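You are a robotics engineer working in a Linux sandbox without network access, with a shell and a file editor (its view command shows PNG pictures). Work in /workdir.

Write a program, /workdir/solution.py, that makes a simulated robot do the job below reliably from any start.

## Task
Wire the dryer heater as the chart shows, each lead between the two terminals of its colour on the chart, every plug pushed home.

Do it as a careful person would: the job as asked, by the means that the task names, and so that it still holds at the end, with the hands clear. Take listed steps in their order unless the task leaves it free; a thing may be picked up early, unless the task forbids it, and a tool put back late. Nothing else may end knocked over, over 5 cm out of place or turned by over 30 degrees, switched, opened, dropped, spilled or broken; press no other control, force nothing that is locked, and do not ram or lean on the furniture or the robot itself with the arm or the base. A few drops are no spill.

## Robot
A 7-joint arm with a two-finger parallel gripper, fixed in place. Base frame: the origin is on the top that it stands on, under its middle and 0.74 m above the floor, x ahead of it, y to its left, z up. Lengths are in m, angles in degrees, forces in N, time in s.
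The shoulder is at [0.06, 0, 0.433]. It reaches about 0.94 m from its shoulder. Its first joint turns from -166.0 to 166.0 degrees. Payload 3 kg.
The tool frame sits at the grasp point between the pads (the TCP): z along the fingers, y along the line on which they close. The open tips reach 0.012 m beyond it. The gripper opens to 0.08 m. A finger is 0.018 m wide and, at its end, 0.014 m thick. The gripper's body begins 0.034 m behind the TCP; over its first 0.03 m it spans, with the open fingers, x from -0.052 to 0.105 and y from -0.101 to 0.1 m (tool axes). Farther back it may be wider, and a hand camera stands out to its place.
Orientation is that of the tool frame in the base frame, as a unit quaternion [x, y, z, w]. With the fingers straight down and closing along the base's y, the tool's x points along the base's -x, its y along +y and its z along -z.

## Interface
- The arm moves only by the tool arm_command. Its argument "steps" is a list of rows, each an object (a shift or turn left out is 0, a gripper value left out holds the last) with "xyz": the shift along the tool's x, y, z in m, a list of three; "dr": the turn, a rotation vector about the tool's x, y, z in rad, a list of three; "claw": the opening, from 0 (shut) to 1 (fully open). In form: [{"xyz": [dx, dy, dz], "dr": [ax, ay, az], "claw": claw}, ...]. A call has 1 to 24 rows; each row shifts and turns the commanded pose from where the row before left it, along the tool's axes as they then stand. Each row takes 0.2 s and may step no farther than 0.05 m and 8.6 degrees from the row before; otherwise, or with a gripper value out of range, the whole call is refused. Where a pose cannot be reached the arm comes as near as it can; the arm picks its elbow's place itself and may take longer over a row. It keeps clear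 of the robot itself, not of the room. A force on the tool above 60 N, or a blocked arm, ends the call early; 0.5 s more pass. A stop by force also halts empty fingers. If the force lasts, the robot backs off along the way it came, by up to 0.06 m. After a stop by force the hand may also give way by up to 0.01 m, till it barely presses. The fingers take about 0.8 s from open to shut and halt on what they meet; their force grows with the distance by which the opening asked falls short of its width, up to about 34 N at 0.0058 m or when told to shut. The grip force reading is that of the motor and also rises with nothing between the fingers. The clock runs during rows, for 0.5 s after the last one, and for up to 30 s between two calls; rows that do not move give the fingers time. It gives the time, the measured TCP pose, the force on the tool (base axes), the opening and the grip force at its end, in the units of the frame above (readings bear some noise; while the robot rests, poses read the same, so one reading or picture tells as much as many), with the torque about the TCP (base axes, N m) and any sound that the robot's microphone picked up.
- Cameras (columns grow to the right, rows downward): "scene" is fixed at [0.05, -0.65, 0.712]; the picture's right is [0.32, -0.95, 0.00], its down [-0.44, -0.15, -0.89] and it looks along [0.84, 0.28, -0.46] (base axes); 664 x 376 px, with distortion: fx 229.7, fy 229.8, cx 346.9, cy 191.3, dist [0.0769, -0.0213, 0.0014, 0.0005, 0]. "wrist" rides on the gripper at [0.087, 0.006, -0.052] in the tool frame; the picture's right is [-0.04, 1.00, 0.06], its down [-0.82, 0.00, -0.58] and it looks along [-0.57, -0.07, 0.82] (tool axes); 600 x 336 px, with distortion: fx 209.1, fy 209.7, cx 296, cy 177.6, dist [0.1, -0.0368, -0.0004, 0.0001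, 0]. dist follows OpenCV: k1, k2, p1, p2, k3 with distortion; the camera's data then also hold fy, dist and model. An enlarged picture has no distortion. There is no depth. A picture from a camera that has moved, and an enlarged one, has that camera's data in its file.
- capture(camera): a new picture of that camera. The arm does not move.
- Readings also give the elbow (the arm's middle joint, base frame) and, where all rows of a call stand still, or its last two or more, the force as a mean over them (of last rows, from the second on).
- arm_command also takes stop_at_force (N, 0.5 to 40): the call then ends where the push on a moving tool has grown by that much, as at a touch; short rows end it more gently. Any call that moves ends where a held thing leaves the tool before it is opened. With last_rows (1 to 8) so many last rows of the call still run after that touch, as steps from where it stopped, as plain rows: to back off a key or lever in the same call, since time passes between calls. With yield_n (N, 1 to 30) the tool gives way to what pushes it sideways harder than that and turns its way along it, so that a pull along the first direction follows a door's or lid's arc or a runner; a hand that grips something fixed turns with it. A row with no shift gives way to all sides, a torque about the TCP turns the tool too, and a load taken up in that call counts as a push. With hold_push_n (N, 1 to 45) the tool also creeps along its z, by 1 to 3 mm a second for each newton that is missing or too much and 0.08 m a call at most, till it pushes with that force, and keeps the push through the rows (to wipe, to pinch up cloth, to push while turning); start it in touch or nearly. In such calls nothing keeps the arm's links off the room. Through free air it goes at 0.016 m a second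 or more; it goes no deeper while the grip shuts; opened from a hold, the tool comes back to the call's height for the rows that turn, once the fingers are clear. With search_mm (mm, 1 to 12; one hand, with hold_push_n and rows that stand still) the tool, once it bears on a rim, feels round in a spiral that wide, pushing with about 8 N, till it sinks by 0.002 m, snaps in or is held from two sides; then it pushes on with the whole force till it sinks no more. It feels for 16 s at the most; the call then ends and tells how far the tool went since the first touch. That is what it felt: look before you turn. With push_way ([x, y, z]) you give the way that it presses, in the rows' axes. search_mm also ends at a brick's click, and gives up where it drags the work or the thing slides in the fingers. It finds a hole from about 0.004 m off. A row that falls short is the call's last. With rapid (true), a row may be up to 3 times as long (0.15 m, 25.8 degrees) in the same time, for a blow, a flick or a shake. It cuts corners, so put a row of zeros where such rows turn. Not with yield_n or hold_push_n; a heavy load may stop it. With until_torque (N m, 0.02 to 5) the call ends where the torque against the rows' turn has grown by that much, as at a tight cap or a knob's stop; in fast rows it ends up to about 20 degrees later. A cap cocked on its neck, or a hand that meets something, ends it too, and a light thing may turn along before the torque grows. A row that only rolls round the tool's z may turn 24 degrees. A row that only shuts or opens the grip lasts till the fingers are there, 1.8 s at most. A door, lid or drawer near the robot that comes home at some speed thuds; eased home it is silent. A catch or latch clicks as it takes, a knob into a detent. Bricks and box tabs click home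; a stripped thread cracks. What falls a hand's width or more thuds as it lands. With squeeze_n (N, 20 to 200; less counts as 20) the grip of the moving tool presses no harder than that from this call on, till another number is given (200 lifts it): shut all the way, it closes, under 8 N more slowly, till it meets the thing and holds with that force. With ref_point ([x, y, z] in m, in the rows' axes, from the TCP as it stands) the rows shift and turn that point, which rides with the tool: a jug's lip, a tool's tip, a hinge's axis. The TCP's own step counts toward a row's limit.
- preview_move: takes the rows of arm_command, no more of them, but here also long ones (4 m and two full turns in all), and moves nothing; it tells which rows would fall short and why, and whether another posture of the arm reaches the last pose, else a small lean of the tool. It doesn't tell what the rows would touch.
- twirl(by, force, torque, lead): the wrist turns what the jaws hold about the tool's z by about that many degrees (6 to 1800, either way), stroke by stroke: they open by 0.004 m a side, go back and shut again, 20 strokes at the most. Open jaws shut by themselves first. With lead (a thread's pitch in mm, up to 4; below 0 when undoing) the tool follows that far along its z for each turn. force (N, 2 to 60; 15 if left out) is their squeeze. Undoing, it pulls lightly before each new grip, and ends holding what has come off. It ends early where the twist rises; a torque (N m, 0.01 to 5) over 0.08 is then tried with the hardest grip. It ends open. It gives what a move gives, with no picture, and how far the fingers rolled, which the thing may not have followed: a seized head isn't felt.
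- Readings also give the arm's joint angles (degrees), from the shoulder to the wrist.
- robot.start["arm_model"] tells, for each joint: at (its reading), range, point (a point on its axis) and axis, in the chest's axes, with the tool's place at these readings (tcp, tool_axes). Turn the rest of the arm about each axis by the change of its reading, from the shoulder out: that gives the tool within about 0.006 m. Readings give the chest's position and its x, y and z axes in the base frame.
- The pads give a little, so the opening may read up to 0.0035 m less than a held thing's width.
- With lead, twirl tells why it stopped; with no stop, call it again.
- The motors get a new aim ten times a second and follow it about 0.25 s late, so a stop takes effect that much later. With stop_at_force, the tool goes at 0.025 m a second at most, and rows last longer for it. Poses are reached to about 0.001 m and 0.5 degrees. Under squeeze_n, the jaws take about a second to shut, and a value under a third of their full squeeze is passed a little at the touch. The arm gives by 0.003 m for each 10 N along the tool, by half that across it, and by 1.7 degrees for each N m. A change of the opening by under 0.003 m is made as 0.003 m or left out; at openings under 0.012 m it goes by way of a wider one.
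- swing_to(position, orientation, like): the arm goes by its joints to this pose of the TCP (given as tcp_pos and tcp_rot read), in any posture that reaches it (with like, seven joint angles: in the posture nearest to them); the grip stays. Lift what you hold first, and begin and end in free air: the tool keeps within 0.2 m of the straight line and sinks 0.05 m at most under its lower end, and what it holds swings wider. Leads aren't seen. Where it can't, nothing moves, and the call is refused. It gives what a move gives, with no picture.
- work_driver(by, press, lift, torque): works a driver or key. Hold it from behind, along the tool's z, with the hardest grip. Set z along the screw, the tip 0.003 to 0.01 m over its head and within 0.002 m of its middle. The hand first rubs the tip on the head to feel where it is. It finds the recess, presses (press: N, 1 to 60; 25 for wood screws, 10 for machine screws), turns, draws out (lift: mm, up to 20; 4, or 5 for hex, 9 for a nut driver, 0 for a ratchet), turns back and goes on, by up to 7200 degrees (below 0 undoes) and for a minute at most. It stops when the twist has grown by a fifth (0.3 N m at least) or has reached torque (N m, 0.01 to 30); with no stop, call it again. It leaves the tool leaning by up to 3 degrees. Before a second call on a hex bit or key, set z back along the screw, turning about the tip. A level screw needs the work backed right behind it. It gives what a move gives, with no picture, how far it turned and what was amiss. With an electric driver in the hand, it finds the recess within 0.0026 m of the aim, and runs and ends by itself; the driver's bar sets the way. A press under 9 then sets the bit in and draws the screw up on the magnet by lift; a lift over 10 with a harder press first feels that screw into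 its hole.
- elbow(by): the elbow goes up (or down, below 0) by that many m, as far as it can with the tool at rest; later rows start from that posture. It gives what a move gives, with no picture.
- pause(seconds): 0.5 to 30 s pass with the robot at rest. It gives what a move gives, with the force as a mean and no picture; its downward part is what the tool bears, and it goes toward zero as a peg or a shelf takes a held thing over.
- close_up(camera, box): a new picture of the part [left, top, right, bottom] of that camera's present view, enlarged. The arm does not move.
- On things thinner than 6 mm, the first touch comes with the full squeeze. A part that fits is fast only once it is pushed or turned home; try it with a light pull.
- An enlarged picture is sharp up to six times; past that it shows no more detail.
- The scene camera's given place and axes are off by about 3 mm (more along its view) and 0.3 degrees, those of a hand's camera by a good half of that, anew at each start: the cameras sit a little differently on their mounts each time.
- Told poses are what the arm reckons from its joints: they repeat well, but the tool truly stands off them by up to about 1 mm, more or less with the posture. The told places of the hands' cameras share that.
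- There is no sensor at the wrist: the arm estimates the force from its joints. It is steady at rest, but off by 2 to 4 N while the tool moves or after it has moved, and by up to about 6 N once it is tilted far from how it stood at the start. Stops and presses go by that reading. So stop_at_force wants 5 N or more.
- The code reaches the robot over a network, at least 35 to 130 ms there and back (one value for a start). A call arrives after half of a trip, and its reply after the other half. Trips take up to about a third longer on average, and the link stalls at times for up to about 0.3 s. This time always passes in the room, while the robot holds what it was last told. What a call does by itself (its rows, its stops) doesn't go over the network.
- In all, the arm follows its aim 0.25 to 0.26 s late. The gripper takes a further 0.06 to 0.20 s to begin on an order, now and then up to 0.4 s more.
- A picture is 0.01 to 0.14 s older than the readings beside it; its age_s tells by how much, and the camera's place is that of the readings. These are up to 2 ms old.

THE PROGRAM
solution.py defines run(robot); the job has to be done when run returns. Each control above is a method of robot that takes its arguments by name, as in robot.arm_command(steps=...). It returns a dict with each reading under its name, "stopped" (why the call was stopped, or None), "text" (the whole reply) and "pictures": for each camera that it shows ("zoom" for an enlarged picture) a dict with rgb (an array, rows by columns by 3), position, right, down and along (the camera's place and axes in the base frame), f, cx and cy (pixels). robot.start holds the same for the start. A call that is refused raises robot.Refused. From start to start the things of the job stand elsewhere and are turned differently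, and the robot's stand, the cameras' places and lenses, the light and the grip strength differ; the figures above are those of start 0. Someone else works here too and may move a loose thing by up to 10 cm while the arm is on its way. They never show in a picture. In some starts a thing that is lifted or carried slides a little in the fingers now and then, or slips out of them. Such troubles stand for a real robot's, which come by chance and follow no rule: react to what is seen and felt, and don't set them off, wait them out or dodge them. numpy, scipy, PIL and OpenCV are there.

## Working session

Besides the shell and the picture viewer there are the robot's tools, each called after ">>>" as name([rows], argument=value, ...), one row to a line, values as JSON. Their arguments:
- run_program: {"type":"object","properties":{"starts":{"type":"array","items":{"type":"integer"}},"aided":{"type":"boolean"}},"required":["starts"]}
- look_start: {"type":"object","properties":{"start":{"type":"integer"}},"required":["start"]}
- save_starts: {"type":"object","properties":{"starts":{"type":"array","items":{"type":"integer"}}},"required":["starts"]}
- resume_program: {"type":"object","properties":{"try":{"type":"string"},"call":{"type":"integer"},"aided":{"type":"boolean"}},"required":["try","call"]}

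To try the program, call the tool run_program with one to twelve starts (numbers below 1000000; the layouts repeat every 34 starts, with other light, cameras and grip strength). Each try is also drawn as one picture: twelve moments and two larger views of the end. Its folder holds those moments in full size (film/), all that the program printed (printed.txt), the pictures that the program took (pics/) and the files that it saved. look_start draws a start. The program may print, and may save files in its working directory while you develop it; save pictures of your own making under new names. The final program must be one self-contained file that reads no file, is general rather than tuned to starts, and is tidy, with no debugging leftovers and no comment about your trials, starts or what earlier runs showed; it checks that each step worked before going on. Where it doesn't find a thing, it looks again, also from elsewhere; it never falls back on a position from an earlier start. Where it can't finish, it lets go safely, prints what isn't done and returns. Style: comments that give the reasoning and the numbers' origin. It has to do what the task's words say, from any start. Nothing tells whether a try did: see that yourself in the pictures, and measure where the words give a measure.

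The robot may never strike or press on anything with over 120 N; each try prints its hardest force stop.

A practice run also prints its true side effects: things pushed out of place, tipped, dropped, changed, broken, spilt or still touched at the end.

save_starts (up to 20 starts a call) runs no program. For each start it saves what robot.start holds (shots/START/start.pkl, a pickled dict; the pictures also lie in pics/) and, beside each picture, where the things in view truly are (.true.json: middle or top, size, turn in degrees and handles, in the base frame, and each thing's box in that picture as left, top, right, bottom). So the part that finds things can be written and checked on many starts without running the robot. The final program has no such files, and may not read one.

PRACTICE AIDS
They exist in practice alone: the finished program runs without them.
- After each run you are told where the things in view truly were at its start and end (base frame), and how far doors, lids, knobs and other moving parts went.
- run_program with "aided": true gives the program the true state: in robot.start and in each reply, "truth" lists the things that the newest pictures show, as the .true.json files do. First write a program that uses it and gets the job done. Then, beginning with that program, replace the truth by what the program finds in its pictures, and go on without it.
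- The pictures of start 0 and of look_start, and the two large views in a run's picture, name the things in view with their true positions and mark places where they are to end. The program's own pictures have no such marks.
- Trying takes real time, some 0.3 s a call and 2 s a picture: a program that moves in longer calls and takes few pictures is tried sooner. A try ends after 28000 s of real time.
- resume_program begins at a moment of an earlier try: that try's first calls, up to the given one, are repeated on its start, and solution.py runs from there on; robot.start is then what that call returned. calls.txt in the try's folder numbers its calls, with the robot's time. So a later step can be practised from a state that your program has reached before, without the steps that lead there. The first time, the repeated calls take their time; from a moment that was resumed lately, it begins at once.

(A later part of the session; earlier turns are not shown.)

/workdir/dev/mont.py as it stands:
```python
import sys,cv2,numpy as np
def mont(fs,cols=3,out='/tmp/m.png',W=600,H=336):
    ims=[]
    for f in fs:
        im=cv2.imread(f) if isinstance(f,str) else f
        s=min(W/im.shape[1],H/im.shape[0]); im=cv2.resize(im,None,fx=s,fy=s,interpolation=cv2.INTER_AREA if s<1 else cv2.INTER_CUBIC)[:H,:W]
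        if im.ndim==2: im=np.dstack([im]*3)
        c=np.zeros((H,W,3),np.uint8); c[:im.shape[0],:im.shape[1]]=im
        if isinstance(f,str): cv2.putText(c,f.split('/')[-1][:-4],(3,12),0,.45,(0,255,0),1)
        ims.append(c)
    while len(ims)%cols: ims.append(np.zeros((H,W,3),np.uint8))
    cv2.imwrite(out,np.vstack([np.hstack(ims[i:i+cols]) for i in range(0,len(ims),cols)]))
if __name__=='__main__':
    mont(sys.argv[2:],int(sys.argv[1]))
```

```bash
cd /workdir; cat dev/p6_plan.py
```

```text
# ---------------------------------------------------------------- choosing the next move

GRIP_BEHIND = 2.5 * MM      # from the barrel's middle, so that the pads stay off the socket's block
# A springy cord lets its free plug rest this far to the side of the seated one. Nearer, the plug
# is pushed up to the heater and under its own cord; farther off, it is drawn along.
SPREAD = 0.12, 0.19
LEAST_LEAN = -4             # at a socket, a hand that leans farther ahead rests on the heater's lid
STRAINED = 30               # a posture that costs more has several joints at their ends
CLEARLY = 0.7               # a plug in plain view scores over this; shadows and crossings do not


class Hold:
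    """A way to take a lead at `point`: by the plug, or `distance` down its cord.

    `way` is the yaw toward the pin there. The hand faces `skew` off that, backward if near 180.
    """

    def __init__(self, plug, point, way, distance, skew, lean):
        self.plug, self.point, self.way, self.distance = plug, point, way, distance
        self.skew, self.lean, self.yaw = skew, lean, way + skew
        self.axes = tool_axes(self.yaw, lean)
        self.slant = wrap(2 * skew) / 2
        self.level_lean = lean - np.degrees(np.arcsin(plug.axis[2]))
        self.direct = distance == 0 and abs(skew) < 90 and lean >= LEAST_LEAN
        # Shutting pads turn a skew plug straight; the opening leaves 3.5 mm on each side of it.
        slant = np.radians(abs(self.slant))
        self.opening = 2 * (PAD_HALF * np.tan(slant) + PLUG_RADIUS / np.cos(slant) + 3.5 * MM)
        self.cost = self.clutter = self.tries = 0
        self.onward = []

    def place(self, level):
        """The TCP with the fingertips at this height, over the hold."""
        lean = np.radians(self.lean)
        depth = FINGER_TIP * np.cos(lean) + PAD_HALF * abs(np.sin(lean))
        place = self.point - heading(self.yaw) * (depth - PLUG_RADIUS) * np.tan(lean)
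        return np.array([place[0], place[1], level + depth])


def plug_holds(plug):
    point = plug.middle - plug.axis * GRIP_BEHIND
    return [Hold(plug, point, yaw_of(plug.axis), 0, skew + back, lean)
            for skew in range(-30, 31, 10) for back in (0, 180)
            for lean in (0, 10, LEAST_LEAN, -12)]


def cord_holds(plug):
    """Holds on the half of the cord that is nearer to this plug."""
    holds = []
    for count, (point, way) in enumerate(plug.cord[::2]):
        distance = np.linalg.norm(plug.cord[0][0] - plug.middle) + 0.01 * count
        if 0.03 < distance < CORD / 2:
            holds += [Hold(plug, point, way, distance, skew + back, lean)
                      for skew in (0, -20, 20, -40, 40) for back in (0, 180)
                      for lean in (0, 12, -20, -35)]
    return holds


class Planner:
    """Surveys the bench and weighs the moves. A cost of 1 is about the trouble of an extra move."""

    def __init__(self, arm, heater):
        self.arm, self.heater = arm, heater
        self.bench = Bench(heater)
        self.plugs, self.clearances, self.tried = [], [], []
        self.sides = itertools.cycle([(-0.18, -0.15), (0.18, -0.15), (0, -0.26)])

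    def lookout(self, x, y, height=SURVEY):
        """The tool pose at this height with the camera over (x, y) before the heater."""
        # With this lean the fingers are seen against the heater and hide none of the bench.
        axes = tool_axes(self.heater.yaw, -25)
        place = self.heater.over(self.heater.at(x, y, 0) - axes @ self.arm.camera_place, height)
        # The arm is at ease from 0.3 to 0.65 m before its shoulder.
        farther = np.clip(reach_of(place), 0.3, 0.65) - reach_of(place)
        return place + heading(yaw_of(place - SHOULDER)) * farther, axes

    def look_down(self, x, y):
        """The bench and the loose plugs as seen from that lookout."""
        arm, heater = self.arm, self.heater
        arm.travel(*self.lookout(x, y))
        arm.settle()
        bench, wanted = Bench(heater, self.bench.front), heater.wanted()
        side = np.sign(heater.local(SHOULDER)[0])
        for middle in (x, x + 0.3 * side, x - 0.3 * side):
            keep('survey', (middle - x, sorted(heater.seated)))
            view = arm.close_up(heater.box((middle - 0.17, middle + 0.17), (-0.3, 0.04), (0,)))
            bench.add(view.hide(heater.fixtures()))
            plugs = [plug for colour in wanted for plug in bench.plugs(colour)[:wanted[colour]]]
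            if sum(plug.score > CLEARLY for plug in plugs) == sum(wanted.values()):
                break
        plugs += [plug for colour in wanted for plug in bench.hidden_plugs(colour)]
        dbg('SURVEY', *[f'{COLOURS[p.colour][:3]}{(heater.local(p.middle)[:2] / MM).round()}{wrap(yaw_of(p.axis) - heater.yaw):.0f}/{p.score:.2f}' for p in plugs], 'front', round(bench.front, 3))
        return bench, plugs

    def survey(self):
        """Looks from above, and from one side too if some lead shows no plug clearly."""
        self.bench, self.plugs = above = self.look_down(0, -0.15)
        if set(self.heater.wanted()) - {plug.colour for plug in self.plugs if plug.score > CLEARLY}:
            self.bench, self.plugs = max(above, self.look_down(*next(self.sides)),
                                         key=lambda look: sum(plug.score + 0.1 for plug in look[1]))
        self.bench.drop_shadows()
        others = [np.delete(self.bench.leads, colour, -1).any(-1) for colour in range(len(COLOURS))]
        self.clearances = [ndimage.distance_transform_edt(~leads) * MM for leads in others]
        dbg('BURDEN', {COLOURS[c]: round(self.burden(c), 1) for c in {p.colour for p in self.plugs} if self.burden(c)})

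    def clutter(self, hold, maps):
        """How much cord (1: one right across a finger) is where the fingers come down and shut."""
        heater = self.heater
        reach = hold.opening / 2 + FINGER_THICK
        across = np.arange(-reach, reach, 2 * MM)
        offsets = lattice(0, heading(hold.yaw), np.arange(-10, 11, 2) * MM, hold.axes[:, 1], across)
        points = np.array([heater.over(hold.point, z) + offsets for z in np.arange(3, 44, 5) * MM])
        # A cord can only be where each view that sees the place shows its colour.
        shown, seen = map(np.array, zip(*(bench.may_hold(points) for bench in maps)))
        cords = shown.any(0) & (shown | ~seen).all(0)
        # What the survey shows along the line of the hold is the thing to be held.
        aside = abs((maps[0].behind(points) - maps[0].behind(hold.point)) @ heading(hold.way + 90))
        cords[0] &= aside[0, ..., None] > (CORD_RADIUS if hold.distance else PLUG_RADIUS) + 2.5 * MM
        cords[1:, ..., hold.plug.colour] &= aside[1:] > PLUG_RADIUS + 4 * MM
        between = (abs(across) < hold.opening / 2 + 3 * MM)[:, None]
        lying = cords[0].any(-1) * np.where(between, 2, 0.5)
        # A wired lead's cord hangs in the air; between the fingers it would catch above the pads.
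        wired = sorted({heater.chart[index] for index in heater.seated})
        hanging = cords[1:][..., wired].any((0, -1)) * np.where(between, 1.5, 0.2)
        # A finger that lands on another plug stays too high to grip.
        barrels = np.array([plug.middle + plug.axis * along * MM - hold.point for plug in self.plugs
                            for along in (-14, -7, 0, 7) if plug.score and plug is not hold.plug])
        apart = abs(barrels.reshape(-1, 3) @ tool_axes(hold.yaw)[:, :2]) - (PAD_HALF, reach)
        return (lying + hanging).sum() / 15 + 2.5 * (apart.max(1) < PLUG_RADIUS + 2 * MM).any()

    def rate(self, holds, maps):
        """The holds for which the hand has room, the best first."""
        rated = []
        for hold in holds:
            place = hold.place(self.heater.level)
            room = self.heater.room(place, hold.axes)
            if room < 4 * MM or not 0.15 < reach_of(place) < 0.76:
                continue
            hold.clutter = self.clutter(hold, maps)
            hold.cost = (0.35 * (hold.slant / 30) ** 2 + abs(hold.lean) / 100
                         + 0.4 * (wrap(hold.yaw - self.heater.yaw) / 180) ** 2
                         + 0.4 * ramp(room, 12 * MM, 4 * MM) + 0.8 * hold.clutter
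                         + (not hold.direct) + 5 * hold.distance
                         + 2 * max(0.8 - hold.plug.score, 0))
            # The socket has to right a plug that cannot be held level.
            hold.cost += hold.direct * max(LEAST_LEAN - hold.level_lean, 0) / 15
            # A lead that still lies where it was tried before calls for another hold.
            for earlier in self.tried:
                if (earlier.plug.colour == hold.plug.colour
                        and np.linalg.norm(earlier.point - hold.point) < 0.015):
                    hold.tries += 1
                    hold.cost += 0.7 + 0.7 * (abs(wrap(earlier.yaw - hold.yaw)) < 8)
            rated.append(hold)
        return sorted(rated, key=lambda hold: hold.cost)

    def mate(self, plug):
        """The x and y of the lead's other end, and its side: 1 if to this plug's right, or -1."""
        right = np.cross(plug.axis, UP)
        mate = self.heater.anchor(plug.colour)
        if mate is None:
            mate = next((other.middle for other in self.plugs
                         if other.colour == plug.colour and other is not plug),
                        plug.middle + right * plug.bend() * 0.055)
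        leaning = plug.bend() + np.clip((mate - plug.middle) @ right / 0.03, -0.5, 0.5)
        return *self.heater.local(mate)[:2], 1 if leaning > 0 else -1

    def awkward(self, colour, x, y):
        """The cost of a plug's lying there: near other cords, near the heater, or out of reach."""
        spot = self.heater.at(x, y, 0)
        return (1.5 * ramp(self.clearances[colour][self.bench.cells(spot)], 0.055, 0.015)
                + ramp(y, -0.15, -0.08) * (abs(x) < 0.23)
                + 1.5 * ramp(abs(reach_of(spot) - 0.48), 0.2, 0.28))

    def buries(self, colour, plug):
        """What it costs if this lead, once wired, keeps the hand from a plug of another lead."""
        heater = self.heater
        x, y, _ = heater.local(plug.middle)
        ends, own = (SOCKET_X[np.equal(heater.chart, lead)] * heater.scale
                     for lead in (colour, plug.colour))
        x = np.clip(x, own[0] - SPREAD[1], own[1] + SPREAD[1])
        # Its cord hangs in a loop up to 0.19 m long; the fingers need 0.03 m beside that, and the
        # hand's body, 0.1 m to each side, must stay behind its plugs.
        loop = np.ptp(ends) / 2 * np.sqrt(ramp(y, -0.2, -0.05)) + 0.03
        covered = y > -0.21 and abs(x - ends.mean()) < loop
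        hemmed_in = y > -0.052 and abs(x - ends).min() < 0.11
        # Within 0.06 m of the heater, not even the plug's cord comes out from under the loop.
        return 2.0 if covered and y > -0.06 else 1.1 * (covered or hemmed_in)

    def burial(self, first=None, spared=None):
        """The cost of the plugs that get buried in the best order of the leads."""
        orders = itertools.permutations({plug.colour for plug in self.plugs})
        return min(sum(self.buries(earlier, plug) for plug in self.plugs if plug.colour != spared
                       for earlier in order[:order.index(plug.colour)])
                   for order in orders if first in (None, order[0]))

    def burden(self, colour):
        """What it costs that this lead, lifted by its ends, drags along leads that lie on it."""
        others = [other for other in self.heater.wanted() if other != colour]
        nearest = min(self.bench.covered(plug, others)
                      for plug in self.plugs if plug.colour == colour)
        return 2 * ramp(nearest, CORD * 2 / 3, 0.08)

    def socket_for(self, plug):
        """What plugging it in now costs the other plugs; the best socket; the x to go by way of."""
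        heater = self.heater
        sockets = heater.open_sockets(plug.colour)
        if len(sockets) == 1:
            # A lead that is begun is finished first, unless that is very troublesome.
            return -3, sockets[0], []
        harm = self.burial(first=plug.colour) + self.burden(plug.colour)
        x, y, side = self.mate(plug)
        options = []
        for index in sockets:
            offset = x - SOCKET_X[index] * heater.scale
            crossed = side * offset < -0.03
            way = -side if crossed else side
            pushed = np.clip(way * offset, *SPREAD) - way * offset
            behind = np.clip(np.clip(y, -0.15, -0.09), y - abs(pushed), y + abs(pushed))
            # Spread first by a detour, the lead pushes its free plug aside instead of ahead.
            detour = [np.clip(x - way * SPREAD[1], -0.19, 0.19)] if pushed > 0 else []
            options.append((harm + 1.5 * crossed + 12 * max(pushed, 0) + abs(pushed)
                            + self.awkward(plug.colour, x + way * pushed, behind), index, detour))
        return min(options)

    def spots(self, plug):
        """Where a plug could be laid to be taken anew, the best first: (cost, x, y, its yaw)."""
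        heater, spots = self.heater, []
        mate_x, mate_y, side = self.mate(plug)
        anchored = heater.anchor(plug.colour) is not None
        goal_x = SOCKET_X[heater.open_sockets(plug.colour)].mean()
        # A loose lead reaches 0.16 m behind its plugs, and only its bend may pass the bench's edge.
        least_y = min(max(self.bench.front + (0.07 if anchored else 0.14), -0.2), -0.08)
        for x, y in itertools.product(np.linspace(-0.3, 0.3, 41), np.arange(least_y, -0.07, 0.01)):
            spread = side * (mate_x - x)
            if anchored:
                # It springs round to point away from the cord's bend, 0.13 m behind the other plug.
                yaw = yaw_of([y - mate_y + 0.13, 0.7 * (mate_x - x)])
                unrest = abs(np.clip(abs(spread), *SPREAD) - abs(spread))
            else:
                yaw, unrest = 0, max(0.07 - spread, 0)
            cost = (self.awkward(plug.colour, x, y) + 1.5 * ramp(unrest, 0, 0.1)
                    + 2 * np.linalg.norm(heater.at(x, y, 0) - plug.middle)
                    + 2 * abs(x - goal_x) * (not anchored)
                    + (wrap(heater.yaw + yaw - yaw_of(plug.axis)) / 120) ** 2)
            spots.append((cost, x, y, heater.yaw + yaw))
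        return sorted(spots)

    def destination(self, hold):
        """Where to carry a hold so that its plug comes to lie well; None if nowhere is safe."""
        heater, plug = self.heater, hold.plug
        anchor = heater.anchor(plug.colour)
        spots, offset = self.spots(plug)[:150], hold.point - plug.middle
        for (_, x, y, yaw), twist in itertools.product(spots, (0, -30, 30, -60, 60)):
            spot, turn = heater.at(x, y, PLUG_RADIUS), yaw + twist - yaw_of(plug.axis)
            point = spot + Rotation.from_rotvec(UP * np.radians(turn)).apply(offset)
            # The cord bends before the plug follows; a taut cord would pull the other plug out.
            point += unit(spot - plug.middle) * 0.25 * hold.distance
            span = 0 if anchor is None else np.linalg.norm(point - anchor) + hold.distance
            if (np.linalg.norm(spot - plug.middle) < 0.03 + 0.2 * hold.distance
                    or heater.local(point)[1] < self.bench.front + 0.025
                    or not 0.22 < reach_of(point) < 0.72 or span > CORD - 0.02):
                continue
            straightened = hold.skew - hold.slant
            goal = Hold(plug, point, hold.way + turn, hold.distance, straightened, hold.lean)
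            if heater.room(goal.place(heater.level), goal.axes) > 8 * MM:
                return goal
        return None

    def effort(self, hold):
        """What the hold costs the arm (inf: it can't); notes the pose that it can go on to."""
        arm, heater = self.arm, self.heater
        down = hold.place(heater.level)
        poses = [(heater.over(down), hold.axes), (down, hold.axes)]
        joints, strain = arm.kinematics.posture(poses, arm.joints)
        if strain > STRAINED:
            return np.inf
        if hold.direct:
            socket = heater.socket(self.socket_for(hold.plug)[1])
            goal = socket - heater.inward * BARREL, tool_axes(heater.yaw, hold.lean)
        elif laid := self.destination(hold):
            goal = laid.place(heater.level), laid.axes
        else:
            return np.inf
        if "no clear posture" in arm.shortfall(poses):
            return np.inf
        # Turning the long way round twists a plug's cord, and flings a lead held by its cord about.
        long_way = 0.8 if hold.direct else 2.5
        onward = arm.kinematics.posture([*poses, goal], arm.joints)
        if onward[1] < strain + 10:
            hold.onward, (joints, strain), long_way = [goal], onward, 0
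        return long_way + max(strain - 4, 0) / 15 + 0.5 * ramp(abs(joints[4]), 80, 120)

    def choose(self):
        """The best hold on any loose lead that the arm can take up, or None."""
        holds = []
        for plug in self.plugs:
            plugged = laid = self.socket_for(plug)[0]
            moves = sum(hold.plug.colour == plug.colour and not hold.direct for hold in self.tried)
            # Where every order buries some lead wholly, it pays to draw that one out beforehand.
            spared = self.burial(spared=plug.colour)
            if spared + 3 < self.burial() and not moves:
                laid = min(spared, plugged)
            options = cord_holds(plug) + (plug_holds(plug) if plug.score else [])
            for hold in self.rate(options, [self.bench]):
                # Laying a lead anew promises less with each time that it was done.
                hold.cost += plugged if hold.direct else laid + 0.15 * moves
                holds.append(hold)
        best, least = None, np.inf
        for hold in sorted(holds, key=lambda hold: hold.cost)[:400]:
            if hold.cost >= least:
                break
            hold.cost += self.effort(hold)
            if hold.cost < least:
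                best, least = hold, hold.cost
        return best
```

```bash
cd /workdir; dev/tx runs/050_start291 | cut -c1-220 | head -70; ls runs/050_start291
```

```text
== 050_start291
 S S | bla5/23v bla1/18
 @160 red [15 -72] s10 c1.26 cl0.40 z1.9 y-28 p17.0 0.59 B 10 10 0.1 T-1 -2.2 G9.9 ENTER 2 [-0.4 -2.1 -0.1] SEARCH [0.2 1.8 4.9] it sank and LAY [-135 -150] 0 HELD BACK stopped in row 2: the force on the tool changed by 
 @214 red [-102 -65] d47 c2.15 CORD 0 -4 0.76 T-0.9 -2.5 G2.6 LAY [-55 -205] 0 HELD BACK stopped in row 1: the force on the tool changed by S |
 @261 blue [206 -55] d47 c2.34 CORD 0 -2 0.82 T-1.1 -4.7 G2.6 LAY [100 -205] -3 S | blu6/21 blu8/24
 @383 red [-102 -83] d57 c3.73 CORD 1 -2 0.77 T-0.6 -4.2 G2.9 LAY [-10 -216] -6 HELD BACK held back S |
 @428 red [-110 -164] d137 c4.35 CORD 1 -4 0.79 T-0.8 -2.4 G2.9 LAY [-116 -241] -42 S |
 @463 red [-32 -172] c1.86 z4.9 y-53 p0.6 0.76 T-1.1 -6.0 G10.1 VIA -190 ENTER 2 [-0 5.4 -0.5] PUSH 14.5 22N snap SNAG 0 SNAG 0.1 SNAG -0.1 S |
 @543 red [-100 -124] d120 c1.35 cl0.88 GUESS CORD -1 42 0.52 T39.8 -7.8 G0.0 FAILED S |
 @576 red [-59 -104] d100 c0.70 GUESS CORD 0 -4 0.0 FAILED S |
 @587 red [-56 -125] d110 c0.90 GUESS CORD 0 -4 0.0 FAILED S |
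 @598 red [-67 -86] d80 c1.17 cl0.05 GUESS CORD 2 44 0.42 T41.6 -8.0 G0.0 FAILED S |
 @626 red [-62 -143] d130 c1.43 cl0.13 GUESS CORD 0 44 0.43 T39.8 -9.8 G2.6 LAY [-44 -128] 51 HELD BACK stopped in row 3: the force on the tool changed by SNAG 0 S |
 @682 red [-48 -68] d120 l12 c1.52 GUESS CORD 0 -4 0.0 FAILED S |
 @694 red [-53 -49] d100 s180 l-35 c2.41 GUESS CORD 1 42 0.42 B 180 -35 0.13 T39.5 -8.1 G0.0 FAILED S |
 @726 yellow [-182 -90] s20 l10 c2.76 z4.9 y-11 p-0.3 0.80 B 20 10 0.0 T-0.8 -5.8 G9.9 ENTER 4 [0.1 2.8 -0.4] SEARCH [0.6 7.5 0.2] it sank and PUSH 17.1 54N set() PRESS 0.0041 PUSH -7.2 29N snap S | yel7/23
 @879 red [-53 -88] d140 s20 c2.74 GUESS CORD 0 -4 0.0 FAILED S |
 @893 red [-47 -69] d120 s180 l-35 c3.29 GUESS CORD 0 44 0.27 B 180 -35 0.0 T41.6 -8.0 G0.0 FAILED S |
 @924 red [-53 -88] d140 s40 c4.18 cl0.04 GUESS CORD 0 -4 0.0 FAILED S |
 @938 red [-58 -41] d90 s160 l-35 c4.34 cl0.52 GUESS CORD 0 -4 0.0 FAILED S |
 @950 red [-47 -69] d120 l12 c4.52 GUESS CORD 0 -4 0.0 FAILED S |
 @962 red [-47 -69] d120 s200 l-35 c5.38 GUESS CORD -3 44 0.38 B 200 -35 0.0 T42.2 -7.4 G0.0 FAILED S |
 @993 red [-53 -89] d140 s200 l-20 c4.84 GUESS CORD 0 -4 0.0 FAILED S |
 @1006 red [-50 -85] d135 s40 c5.69 cl0.13 GUESS CORD 0 -4 0.0 FAILED S |
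 @1020 red [-51 -52] d100 s160 l-35 c5.58 cl0.23 GUESS CORD 2 44 0.37 B 160 -35 0.16 T41.4 -8.2 G0.0 FAILED S |
 @1051 red [-47 -67] d115 s160 l-35 c6.86 cl0.20 GUESS CORD 0 44 0.27 B 160 -35 0.0 T41.6 -8.0 G0.0 FAILED S |
 @1084 red [-64 -36] d80 s140 l-35 c7.03 cl2.08 GUESS CORD 0 -4 0.0 FAILED S |
 @1097 red [-50 -85] d135 s180 l-35 c7.10 GUESS CORD 0 -4 0.0 FAILED S |
 @1113 red [-51 -52] d100 s160 l-35 c7.53 cl0.20 GUESS CORD 2 44 0.29 B 160 -35 0.16 T42.7 -6.9 G0.0 FAILED S |
 @1144 red [-53 -90] d140 s20 l12 c8.23 GUESS CORD 0 -4 0.0 FAILED S |
 @1157 red [-50 -85] d135 s220 l-20 c9.27 GUESS CORD 0 -4 0.0 FAILED S |
 @1169 red [-64 -37] d80 s140 l-35 c9.02 cl1.91 GUESS CORD 0 -4 0.0 FAILED S |
 @1182 red [-51 -52] d100 s160 l-35 c9.77 cl0.56 GUESS CORD 2 44 0.27 B 160 -35 0.01 T40.5 -9.1 G0.0 FAILED S |
 @1213 red [-47 -70] d120 s180 l-35 c9.19 GUESS CORD -1 44 0.31 B 180 -35 0.0 T41.1 -8.5 G0.0 FAILED S |
 @1244 red [-103 -76] s160 l10 c10.18 cl7.75 z8 y-150 p-18.6 0.56 B 160 10 0.0 T-1.1 -9.9 G10.1 LAY [13 -199] 68 SNAG 0 SNAG 0.1 SNAG -0.1 SNAG 0.18 SNAG -0.18 !1301 stopped in row 3: the arm was blocked; the commanded p
calls.txt
dbg.txt
film
film.png
log.pkl
pics
printed.txt
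solution.py
```

```bash
cd /workdir; cat dev/show.py; cat dev/ld.py; python3 dev/show.py 050_start291 "[0,2,3,4,7,8,9,10,11]"
```

```text
# python3 dev/show.py RUN [cols] : survey pictures of a run, turned so that the heater is on top
exec(open('/workdir/dev/ld.py').read())
L,V=load(sys.argv[1]);ims=[]
for v in V:
    if v['tag']=='survey' and v['val'][0]==0:
        im=bgr(v['view'])[::-1,::-1].copy();cv2.putText(im,str(v['n']),(4,322),0,.8,(0,255,0),2);ims.append(im)
sel=eval(sys.argv[2]) if len(sys.argv)>2 else range(len(ims))
mont([ims[k] for k in sel if k<len(ims)],4,W=400,H=222)
import sys,pickle,glob,time,os;sys.path.insert(0,'/workdir/dev')
from mont import mont
exec(compile(''.join(open(f).read() for f in sorted(glob.glob('/workdir/dev/p[0-9]*.py'))),'/workdir/dev/all.py','exec'))
open('/workdir/dev/all.py','w').write(''.join(open(f).read() for f in sorted(glob.glob('/workdir/dev/p[0-9]*.py'))))
np.set_printoptions(precision=2,suppress=True,linewidth=200)
class _R: pass
def load(run):
    """returns log, list of dict(view, tag, n, place, axes, opening, truth)"""
    L=pickle.load(open(f'/workdir/runs/{run}/log.pkl','rb'))
    for e in L:
        if 'reply' in e:
            for p in e['reply']['pictures'].values(): p['rgb']=cv2.imdecode(p['rgb'],1)
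    r=_R();r.start=L[0]['reply'];arm=Arm(r);V=[];tag=(None,None);K={}
    for e in L[1:]:
        if e['call']=='keep':
            tag=(e['name'],e['value']);K[e['name']]=e['value']
            if e['name']=='camera_error': arm.camera_error=e['value']
            continue
        o=e['reply']
        if 'tcp_pos' in o: arm.note(o)
        for p in o['pictures'].values():
            V.append(dict(view=arm.as_view(p),pic=p,tag=tag[0],val=tag[1],n=e['n'],place=arm.place,axes=arm.axes,opening=arm.opening,truth=o.get('truth'),K=dict(K),joints=arm.joints,where=e.get('where')))
    return L,V
def bgr(v): return np.clip(v.rgb if hasattr(v,'rgb') else v,0,255).astype(np.uint8)[...,::-1].copy()
PAL=np.array([[0,0,0],[0,0,255],[0,200,230],[255,80,0]],float)
def showb(b,plugs=(),crop=True):
    im=np.full(b.seen.shape+(3,),120.);im[b.seen]=255
    for c in range(4): im+=b.shares[...,c:c+1]*(PAL[c]-im)
    im=im.astype(np.uint8)
    pt=lambda p:tuple(int(v) for v in b.cells(p))[::-1]
    for p in plugs:
        cv2.arrowedLine(im,pt(p.middle),pt(p.middle+p.axis*.03),(0,200,0),1,tipLength=.3)
        for q,_ in b.cord(p): cv2.circle(im,pt(q),1,(255,0,255),-1)
    im=im[::-1].copy()
    for p in plugs:
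        x,y=pt(p.middle+p.axis*.04);cv2.putText(im,'%d'%(getattr(p,'score',0)*100),(x-8,im.shape[0]-y),0,.4,(0,120,0),1)
    return im
def dbg(*a): pass
def keep(*a): pass
```

View /tmp/m.png

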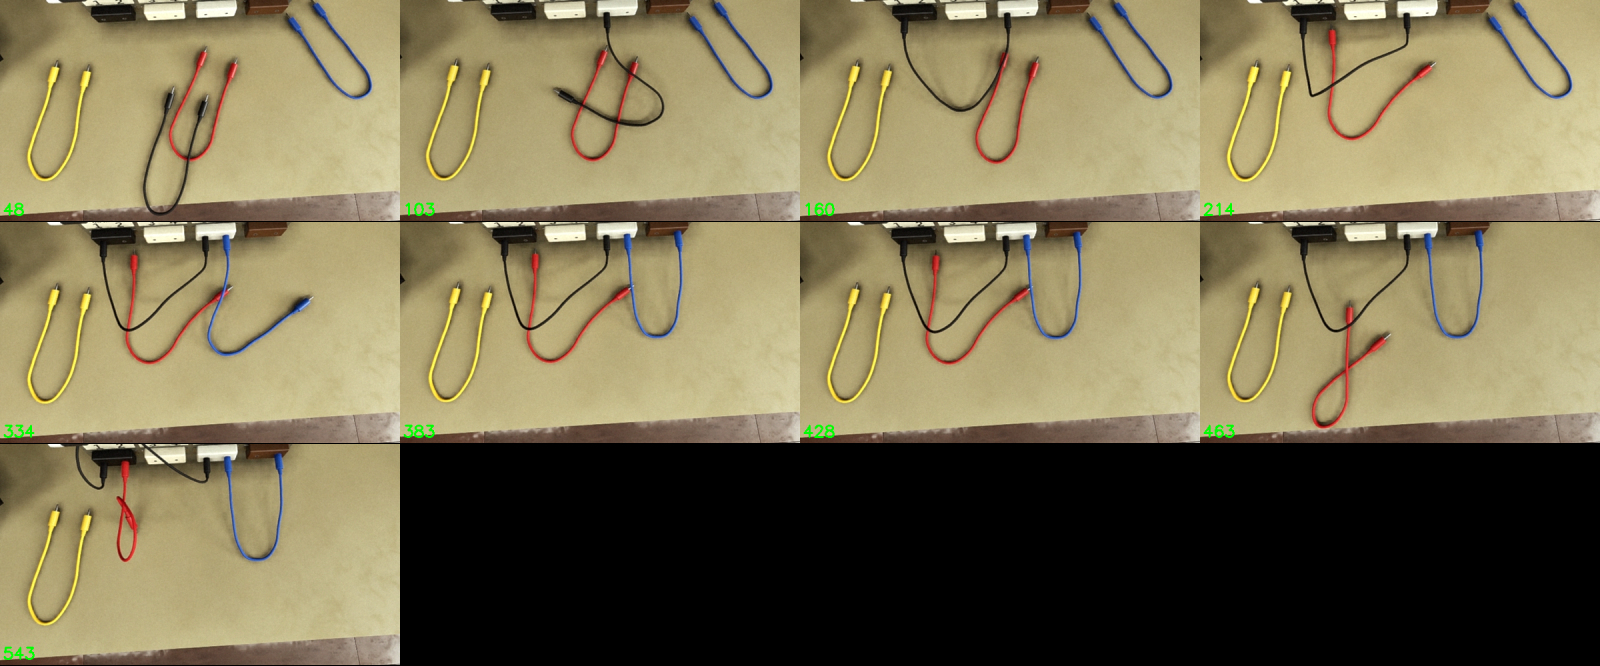

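```bash
cd /workdir; python3 dev/show.py 050_start291 "[12,13,14,16,18,20,21,22,24,26,28,30]"; grep -n "SURVEY" runs/050_start291/dbg.txt | sed -n 12,50p | cut -c1-200
```

```text
718:SURVEY red[-106.  -92.]-160/0.85 yel[-182.  -90.]-16/0.94 yel[-238.  -82.]-10/0.93 red[-156.  -24.]45/0.00 front -0.288
760:SURVEY red[-106.  -88.]-154/0.86 yel[-182.  -90.]-16/0.95 yel[-238.  -76.]-10/0.94 red[-119.  -29.]6/0.00 front -0.288
776:SURVEY red[-106.  -88.]-154/0.87 yel[-184.  -92.]-10/0.96 yel[-238.  -82.]-10/0.94 red[-120.  -42.]69/0.00 front -0.288
792:SURVEY red[-106.  -88.]-154/0.87 yel[-184.  -92.]-10/0.97 yel[-238.  -82.]-10/0.94 red[-120.  -29.]12/0.00 front -0.288
829:SURVEY red[-104.  -90.]-154/0.88 yel[-182.  -88.]-10/0.95 yel[-238.  -80.]-4/0.93 red[-120.  -42.]69/0.00 front -0.288
901:SURVEY red[-102.  -76.]-142/0.95 yel[-184.  -92.]-10/0.95 yel[-238.  -82.]-10/0.94 red[-144.  -16.]81/0.00 front -0.288
918:SURVEY red[-102.  -76.]-142/0.95 yel[-182.  -88.]-10/0.95 yel[-236.  -78.]-10/0.92 red[-144.  -16.]81/0.00 front -0.288
959:SURVEY red[-102.  -76.]-142/0.94 yel[-182.  -88.]-10/0.96 yel[-236.  -78.]-10/0.92 red[-143.  -17.]81/0.00 front -0.288
1086:SURVEY red[-102.  -76.]-148/0.95 yel[-224.  -78.]62/1.00 red[-144.  -17.]81/0.00 yel[-232.  -73.]72/0.00 front -0.288
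1174:SURVEY red[-102.  -78.]-142/0.94 red[-143.  -19.]84/0.00 front -0.288
1193:SURVEY red[-102.  -78.]-142/0.94 red[-143.  -17.]81/0.00 front -0.288
1233:SURVEY red[-102.  -78.]-142/0.93 red[-143.  -17.]81/0.00 front -0.288
1252:SURVEY red[-102.  -76.]-142/0.93 red[-143.  -17.]81/0.00 front -0.288
1269:SURVEY red[-102.  -78.]-142/0.93 red[-143.  -17.]81/0.00 front -0.288
1286:SURVEY red[-102.  -78.]-142/0.94 red[-143.  -18.]81/0.00 front -0.288
1326:SURVEY red[-102.  -78.]-148/0.95 red[-142.  -18.]81/0.00 front -0.288
1344:SURVEY red[-102.  -78.]-148/0.95 red[-141.  -26.]87/0.00 front -0.288
1363:SURVEY red[-102.  -78.]-148/0.95 red[-141.  -18.]81/0.00 front -0.288
1403:SURVEY red[-102.  -78.]-148/0.94 red[-141.  -18.]81/0.00 front -0.288
1445:SURVEY red[-102.  -78.]-148/0.94 red[-142.  -18.]81/0.00 front -0.288
1463:SURVEY red[-102.  -78.]-148/0.94 red[-142.  -29.]96/0.00 front -0.288
1484:SURVEY red[-102.  -78.]-148/0.95 red[-141.  -18.]81/0.00 front -0.288
1524:SURVEY red[-102.  -78.]-148/0.95 red[-139.  -35.]123/0.00 front -0.288
1542:SURVEY red[-102.  -78.]-148/0.94 red[-142.  -28.]93/0.00 front -0.288
1559:SURVEY red[-102.  -78.]-148/0.94 red[-142.  -19.]81/0.00 front -0.288
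1577:SURVEY red[-102.  -78.]-148/0.94 red[-141.  -18.]81/0.00 front -0.288
1617:SURVEY red[-102.  -78.]-142/0.94 red[-142.  -18.]81/0.00 front -0.288
1657:SURVEY red[-102.  -78.]-148/0.94 red[-142.  -25.]84/0.00 front -0.288
1870:SURVEY red[ 36. -48.]74/0.97 front -0.288
```

View /tmp/m.png

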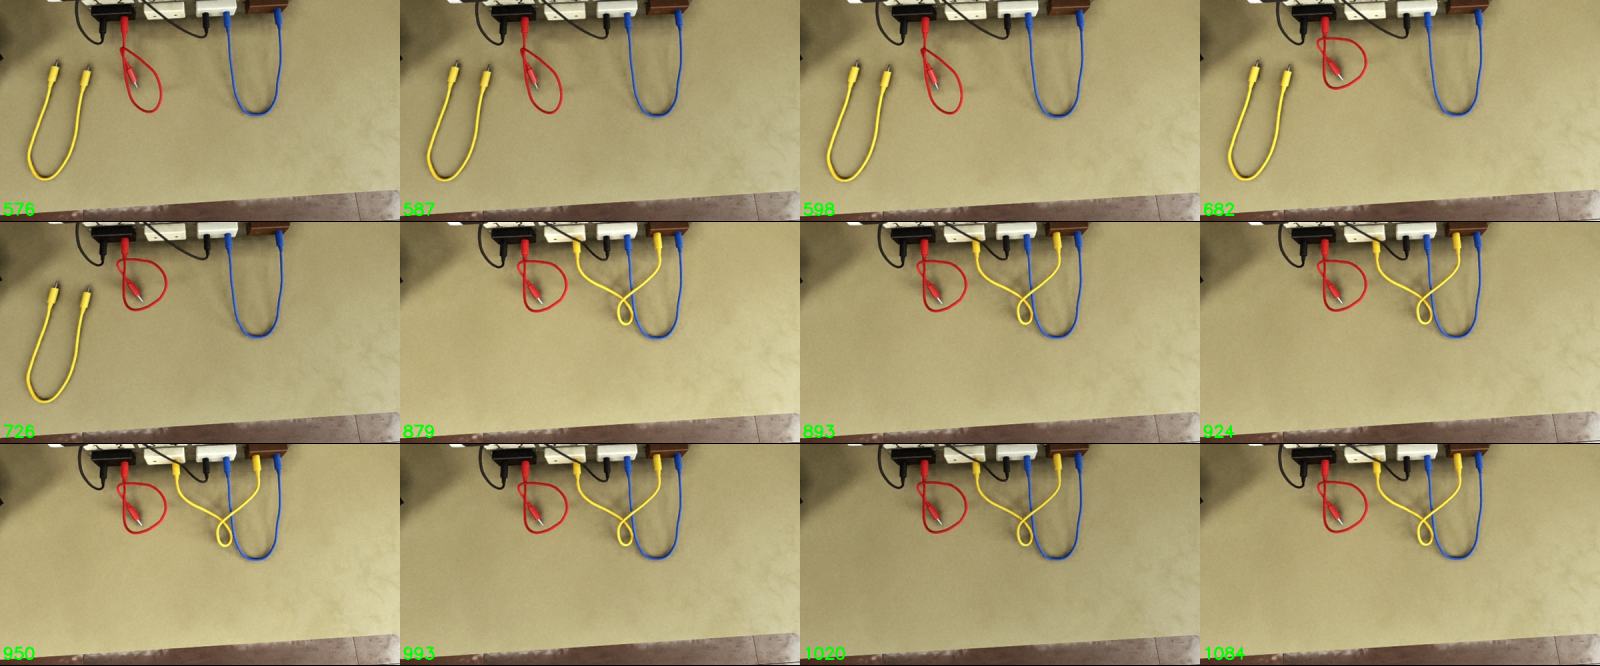

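```bash
cd /workdir; cat dev/p4_see.py
```

```text
# ---------------------------------------------------------------- the chart and the leads

COLOURS = ("black", "red", "yellow", "blue")


def ramp(value, low, high):
    return np.clip((value - low) / (high - low), 0, 1)


def disc(radius):
    return cv2.getStructuringElement(cv2.MORPH_ELLIPSE, (2 * radius + 1,) * 2)


def grow(mask, radius):
    return cv2.dilate(mask.astype(np.uint8), disc(radius)) > 0


def evened(rgb):
    """Tones in which an edge is about as strong in shade and in glare as in plain light."""
    return np.sqrt(rgb) + 7 * ramp(rgb, 180, 255)


def colour_shares(rgb, seen):
    """How far (0 to 1) each millimetre cell of a flat map has each of the COLOURS."""
    # The bench's colour is the median over 52 mm, and ratios to it cancel light and colour cast.
    # What is not in sight is chequered black and white, which leaves a median as it is.
    chequer = 255 * (np.indices(seen.shape) // 4).sum(0) % 510
    small = np.where(seen[..., None], rgb, chequer[..., None])[2::4, 2::4].astype(np.uint8)
    bench = cv2.resize(cv2.medianBlur(small, 13), seen.shape[::-1]).astype(np.float32)
    r, g, b = np.moveaxis(np.where(seen[..., None], (rgb + 10) / (bench + 10), 1), -1, 0)
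    light = (r + g) / 2

    def share(contrast, least):
        # An edge lies at half of the contrast nearby, or of the least that such a lead has.
        return ramp(contrast / np.maximum(cv2.dilate(contrast, disc(3)), least), 0.35, 0.6)

    red = share(r - g, 0.45) * ramp(g / r, 0.8, 0.7)
    blue = np.maximum(share(b - r, 0.7), ramp(b / r, 2.0, 2.5))
    blue *= ramp(r - 0.3 * (b - r), 0.85, 0.65)
    # Shade keeps the bench's warm tint; black plastic is neutral even in its highlights.
    black = ramp(light - 0.7 * (b - r), 0.56, 0.4) * ramp(light, 0.8, 0.7)
    black *= 1 - np.maximum(red, blue)
    # The camera flattens colours near white. On a yellowish bench only a lead's rim may be more
    # tinted, and its highlight less; the rest counts where it stands out from the shade around it.
    tint = np.minimum(r, g) - b - 0.2 * np.maximum(1 - g, 0)
    tint /= np.clip((230 - bench[..., 2]) / 120, 0.1, 1)
    rim = np.maximum(cv2.dilate(tint, disc(4)),
                     cv2.dilate(tint, disc(9)) * ramp(b - light, 0.04, 0.12))
    ridge = share(cv2.morphologyEx(light, cv2.MORPH_TOPHAT, disc(10)), 0.24) * ramp(rim, 0.12, 0.2)
    yellow = np.maximum(ridge, ramp(tint, 0.2, 0.34)) * (1 - red)
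    yellow *= ramp(light - np.minimum(b, 1) / 4, 0.68, 0.73)
    # Closing fills the highlight, up to 4 mm wide, that runs along a barrel.
    shares = np.stack([black, red, yellow, blue], -1) * seen[..., None]
    return cv2.morphologyEx(shares, cv2.MORPH_CLOSE, disc(2))


def read_chart(view, heater):
    """The colour (an index into COLOURS) of each of the eight terminals, or None.

    The chart draws the terminals as dots in a line, in pairs like the sockets and in their order.
    """
    # Ink is what a spot lacks of the paper's red, green and blue; glare weakens all three alike.
    rgb = smooth(view.rgb, 0.7) + 10
    ink = 1 - rgb / cv2.morphologyEx(smooth(rgb, 1.5), cv2.MORPH_CLOSE, disc(15))
    inks = unit([(1, 1, 1), (0.2, 1, 1), (0, 0.2, 1), (1, 0.7, 0.1)])
    strength = ink.max(-1) * view.clear
    inked = strength > np.maximum(0.55 * cv2.dilate(strength, disc(3)), 0.12)
    depth = smooth(ndimage.distance_transform_edt(inked), 1)
    middles = np.argwhere((depth > 2.2) & (depth == ndimage.maximum_filter(depth, 13)))
    dots = [(depth[row, column], column, row, np.argmax(inks @ ink[row, column]))
            for row, column in middles]
    (rightward,) = np.diff(view.project(heater.box((-0.1, 0.1), (0.2,), (0.15,))), axis=0)
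    dots = np.array(sorted(dots, reverse=True)[:150]).reshape(-1, 4)
    size, places, colours = dots[:, 0], dots[:, 1:3], dots[:, 3].astype(int)
    for first, last in itertools.permutations(range(len(dots)), 2):
        line = places[last] - places[first]
        if line @ unit(rightward) <= 0.6 * np.linalg.norm(line):
            continue
        along = (places - places[first]) @ line / (line @ line)
        off = np.linalg.norm(places - places[first] - along[:, None] * line, axis=1)
        # Letters and the drawn wires are less than half as thick as the dots.
        usual = size[first] + along * (size[last] - size[first])
        row = np.flatnonzero((abs(along - 0.5) < 0.51) & (off < 0.6 * usual)
                             & (abs(size - usual) < 0.3 * usual))
        row = row[np.argsort(along[row])]
        if sorted(colours[row]) == [0, 0, 1, 1, 2, 2, 3, 3]:
            gaps = np.diff(along[row])
            if (gaps[1::2] > np.maximum(gaps[:-1:2], gaps[2::2])).all() and gaps.max() < 0.25:
                return colours[row].tolist()
    return None


class Plug:
    """`middle` is the middle of the barrel; `axis` points along the pin; `score` is up to 1."""

    def __init__(self, colour, middle, axis, score=0.0):
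        self.colour, self.middle, self.axis, self.score = colour, middle, axis, score
        self.cord = []

    def bend(self):
        """The leads keep their U shape: up to 1 if it bends to this plug's right, to -1 if left."""
        return np.clip(sum(yaw - self.cord[0][1] for _, yaw in self.cord[:45]) / 2000, -1, 1)


def sight_plug(view, rough, reach, turns):
    """The barrel near `rough` in one close view, in the plane through it that faces the camera.

    Its two sides are sharp edges a diameter apart, whatever the colours, highlights and shadows.
    """
    cell = 0.2 * MM
    along, across = (np.arange(-half - reach, half + reach, cell)
                     for half in (BARREL, 2 * PLUG_RADIUS))
    length, radius = round(BARREL / cell) | 1, round(PLUG_RADIUS / cell)
    inside = (abs(across) <= reach)[:, None] & (abs(along) <= reach)
    side = unit(np.cross(rough.axis, rough.middle - view.place))
    steps = np.arange(-50, 51) * MM
    around = lattice(rough.middle, rough.axis, steps, side, steps)
    own = colour_shares(*view.sample(around))[..., rough.colour]
    best = Plug(rough.colour, rough.middle, rough.axis)
    for turn in np.radians(turns):
        axis = np.cos(turn) * rough.axis + np.sin(turn) * side
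        normal = np.cos(turn) * side - np.sin(turn) * rough.axis
        points = lattice(rough.middle, axis, along, normal, across)
        rgb, seen = view.sample(points)
        root = cv2.blur(np.sqrt(rgb), (7, 1))
        step = np.linalg.norm(np.roll(root, 1, 0) - np.roll(root, -1, 0), axis=-1)
        step = np.maximum(step - cv2.blur(step, (1, 9)), 0)
        edge = cv2.blur(cv2.blur(step / (step + 0.3) * seen, (length, 1)), (25, 1))
        # The radius varies by some percent; the weaker side counts most.
        sides = np.max([np.sqrt(np.abs(np.roll(edge, a, 0) * np.roll(edge, -b, 0)))
                        for a in range(radius - 2, radius + 3) for b in (a, a + 1)], axis=0)
        cells = ((points - rough.middle) @ np.transpose([rough.axis, side]) - steps[0]) / MM
        colour = cv2.remap(own, cells.astype(np.float32), None, cv2.INTER_LINEAR)
        colour = cv2.blur(colour, (length, 2 * radius + 1))
        score = sides * (0.3 + 0.7 * ramp(colour, 0, 0.7)) * inside
        peak = np.unravel_index(score.argmax(), score.shape)
        if score[peak] > best.score:
            best = Plug(rough.colour, points[peak], axis, float(score[peak]))
    return best


def sight_gap(view, heater, home):
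    """How clearly (up to 1) a barrel's two ends are seen, and how far it stands out from `home`."""
    gaps = np.arange(-3, 12, 0.2) * MM
    shifts = lattice(home.middle, heater.right, np.arange(-2, 2.1, 0.2) * MM, -heater.inward, gaps)
    side = unit(np.cross(home.axis, home.middle - view.place))
    toward = np.cross(home.axis, side)
    # The outline of the pin's end is the near half of its rim. That of the rear end is the far
    # half, of which the boot hides the middle. The rims are rounded by 0.4 mm.
    clearness = 0
    for end, angles in ((1, np.arange(-90, 91, 10)), (-1, np.r_[-90:-44:5, 45:91:5])):
        turn = np.radians(angles)[:, None]
        outward = np.sin(turn) * side + end * np.cos(turn) * toward
        rim = (outward * (PLUG_RADIUS * heater.scale - 0.4 * MM)
               + end * home.axis * (BARREL * heater.scale / 2 - 0.4 * MM))
        outer, inner = (np.sqrt(view.sample(shifts[:, :, None] + rim + outward * by)[0])
                        for by in (0.4 * MM, -0.4 * MM))
        step = np.linalg.norm(outer - inner, axis=-1)
        clearness += (step / (step + 1.5)).mean(-1).max(-1) / 2
    return clearness.max(), gaps[clearness.argmax()]


def fit_plug(plug, views):
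    """The plug in space: each of two views gives a plane that holds its axis."""
    for reach, turns in ((12 * MM, np.arange(-21, 22, 1.5)), (3 * MM, np.arange(-2, 2.1, 0.4))):
        seen = [sight_plug(view, plug, reach, turns) for view in views]
        if not all(s.score for s in seen):
            return Plug(plug.colour, plug.middle, plug.axis)
        rays = [unit(s.middle - view.place) for s, view in zip(seen, views)]
        normals = [unit(np.cross(s.axis, ray)) for s, ray in zip(seen, rays)]
        axis = unit(np.cross(*normals))
        # The place along the axis is seen less sharply, so it has a tenth of the weight.
        planes = np.vstack([normals, 0.1 * np.cross(normals, rays)])
        offsets = (planes * ([s.middle for s in seen] * 2)).sum(1)
        plug = Plug(plug.colour, np.linalg.lstsq(planes, offsets, rcond=None)[0],
                    axis * np.sign(axis @ plug.axis), min(s.score for s in seen))
    return plug


class Bench:
    """The bench as seen from above, in millimetre cells of the heater's frame."""

    XS, YS = np.arange(-640, 640) * MM, np.arange(-400, 120) * MM

    def __init__(self, heater, front=None):
        self.heater, self.front, self.camera = heater, front, None
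        self.points = lattice(heater.at(0, 0, PLUG_RADIUS), heater.right, self.XS,
                              heater.inward, self.YS)
        self.shares = np.zeros(self.points.shape[:2] + (len(COLOURS),), np.float32)
        self.seen = np.zeros(self.points.shape[:2], bool)
        self.edges = np.zeros(self.points.shape[:2], np.float32)
        self.leads = self.shares > 0

    def add(self, view):
        rgb, seen = view.sample(self.points)
        self.camera = view.place
        if self.front is None:
            # The bench's front edge runs along the heater, and the floor beyond it is darker.
            rows = np.median(np.sqrt(rgb[:, abs(self.XS) < 0.15]).mean(-1), axis=1)
            drop = (rows[8:] - rows[:-8]) * (self.YS[4:-4] < -0.17)
            self.front = self.YS[4 + drop.argmax()] if drop.max() > 1 else self.YS[0]
        seen &= (self.YS > self.front + 3 * MM)[:, None]
        step = np.linalg.norm(cv2.morphologyEx(evened(rgb), cv2.MORPH_GRADIENT, disc(1)), axis=-1)
        shares = colour_shares(rgb, seen)
        fresh = seen & ~self.seen
        self.shares[fresh], self.edges[fresh] = shares[fresh], ramp(step[fresh], 0.7, 2.2)
        self.seen |= seen
        # Leads, unlike patches of light and shade, have sharp edges.
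        self.leads = self.shares * cv2.dilate(self.edges, disc(2))[..., None] > 0.5

    def drop_shadows(self):
        """Clears the map of what is under 45 mm long or is a dark seam along a coloured lead."""
        black, coloured = self.leads[..., 0].copy(), self.leads[..., 1:].any(-1)
        self.leads[..., 0] &= ~grow(coloured, 3)
        for colour, lead in enumerate(np.moveaxis(self.leads, -1, 0)):
            # Growing by 6 mm joins a cord's pieces where another one crosses it.
            labels, _ = ndimage.label(grow(lead, 6))
            cores = labels * (lead if colour else lead & ~grow(coloured, 6))
            boxes = enumerate(ndimage.find_objects(cores), 1)
            lead &= np.isin(labels, [label for label, box in boxes
                                     if box and np.hypot(*lead[box].shape) > 45])
        self.leads[..., 0] = black & grow(self.leads[..., 0], 8)

    def cells(self, points):
        x, y, _ = np.moveaxis(self.heater.local(points), -1, 0)
        return (np.clip(np.rint((y - self.YS[0]) / MM).astype(int), 0, len(self.YS) - 1),
                np.clip(np.rint((x - self.XS[0]) / MM).astype(int), 0, len(self.XS) - 1))

    def behind(self, points):
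        """The spots of the map against which points over the bench are seen."""
        rays = points - self.camera
        return self.camera + rays * (self.points[0, 0, 2] - self.camera[2]) / rays[..., 2:]

    def may_hold(self, points):
        """For points over the bench: which colours of lead show there; whether they are seen."""
        cells = self.cells(self.behind(points))
        return self.leads[cells], self.seen[cells][..., None]

    def likeness(self, own, maybe, middles, axis):
        """How much (up to 1) the map looks like a plug along `axis` at each of the `middles`."""
        def shade(layer, along, across):
            offsets = lattice(0, axis, along, np.cross(UP, axis), across) * MM * self.heater.scale
            return layer[self.cells(middles[:, None, None] + offsets)]

        # Millimetres from the barrel's middle. A highlight on one side makes it look narrower.
        length = range(-10, 11, 4)
        barrel = np.mean([shade(maybe, length, (-half, half)).min(1) for half in (3, 4)], (0, 2))
        flanks = shade(own, length, (-9, -7, 7, 9)).mean((1, 2))
        front = shade(own, (17, 20), (-5, -3.5, 3.5, 5)).mean((1, 2))
        beyond_pin = shade(own, (29, 33, 37), (-3, 0, 3)).max(1).mean(1)
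        boot = shade(maybe, (-15, -18, -21, -24), (-1, 1)).mean((1, 2))
        cord = shade(maybe, (-29, -33, -37), (-4, -2, 0, 2, 4)).max(1).mean(1)
        sides = np.minimum(*(shade(self.edges, length, side * np.arange(5, 8)).max(1).mean(1)
                             for side in (-1, 1)))
        pin = shade(self.edges + ~self.seen, (16, 19, 22), range(-3, 4)).max(1).mean(1)
        shape = barrel * (2 + boot + cord) / 4 - 0.3 * flanks - 0.5 * front - 0.15 * beyond_pin
        coloured = ramp(shade(own, length, (-3, 0, 3)).mean((1, 2)), 0.2, 0.6)
        return shape * coloured * (0.3 + 0.7 * sides) * (0.7 + 0.3 * ramp(pin, 0, 0.5))

    def plugs(self, colour):
        """The loose plugs of a colour, the clearest first."""
        own = self.shares[..., colour]
        # Blurred by 3 mm a cord keeps half of its colour, a barrel nine tenths.
        middles = self.points[::2, ::2][smooth(own, 3)[::2, ::2] > 0.55]
        # Another lead that lies across a plug speaks neither for it nor against it.
        maybe = np.maximum(own, 0.7 * self.shares.max(-1))
        axes = [heading(yaw) for yaw in range(0, 360, 6)]
        scores, found = np.array([self.likeness(own, maybe, middles, axis) for axis in axes]), []
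        while scores.size and scores.max() > 0.42:
            turn, best = np.unravel_index(scores.argmax(), scores.shape)
            plug = Plug(colour, middles[best], axes[turn], scores.max())
            rear = plug.middle - plug.axis * (BARREL / 2 + BOOT)
            plug.cord = self.trace(colour, rear, yaw_of(plug.axis))
            found.append(plug)
            along = (middles - middles[best]) @ axes[turn]
            across = (middles - middles[best]) @ np.cross(UP, axes[turn])
            scores[:, (abs(along) < 24 * MM) & (abs(across) < 9 * MM)] = 0
        return found

    def trace(self, colour, point, yaw):
        """A cord from a plug's rear on, each 5 mm as far as it is seen: (point, yaw toward it)."""
        own = smooth(np.maximum(self.shares[..., colour], 0.4 * self.shares.max(-1)), 1)
        turns, path = np.arange(-33, 34, 3), []
        while len(path) < 75:
            ways = np.array([-heading(yaw + turn) for turn in turns])
            ahead = own[self.cells(point + np.arange(3, 14, 2)[:, None, None] * MM * ways)].mean(0)
            best = np.argmax(ahead - 0.002 * abs(turns))
            if ahead[best] < 0.42:
                break
            point, yaw = point + 5 * MM * ways[best], yaw + turns[best]
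            path.append((point, yaw))
        return path

    def covered(self, plug, colours):
        """How far from the plug a lead of these colours first lies across its own; inf if none."""
        points = [plug.middle - plug.axis * k for k in np.arange(0, BARREL / 2 + BOOT, MM)]
        points += [point + heading(yaw) * k * MM for point, yaw in plug.cord for k in range(5)]
        cells = self.cells(np.array(points))
        under = (self.shares[cells][:, plug.colour] < 0.4) & self.leads[cells][:, colours].any(1)
        return under.argmax() * MM if under.any() else np.inf

    def hidden_plugs(self, colour):
        """Where the cord from a seated plug leads: a guess for when its other plug is not seen."""
        anchor = self.heater.anchor(colour)
        path = [] if anchor is None else self.trace(colour, self.behind(anchor), self.heater.yaw)
        if len(path) < 20:
            return []
        end, yaw = path[-1]
        plug = Plug(colour, end - heading(yaw) * max(CORD - 5 * MM * len(path), 0), -heading(yaw))
        plug.cord = [(point, yaw + 180) for point, yaw in reversed(path)]
        return [plug]
```

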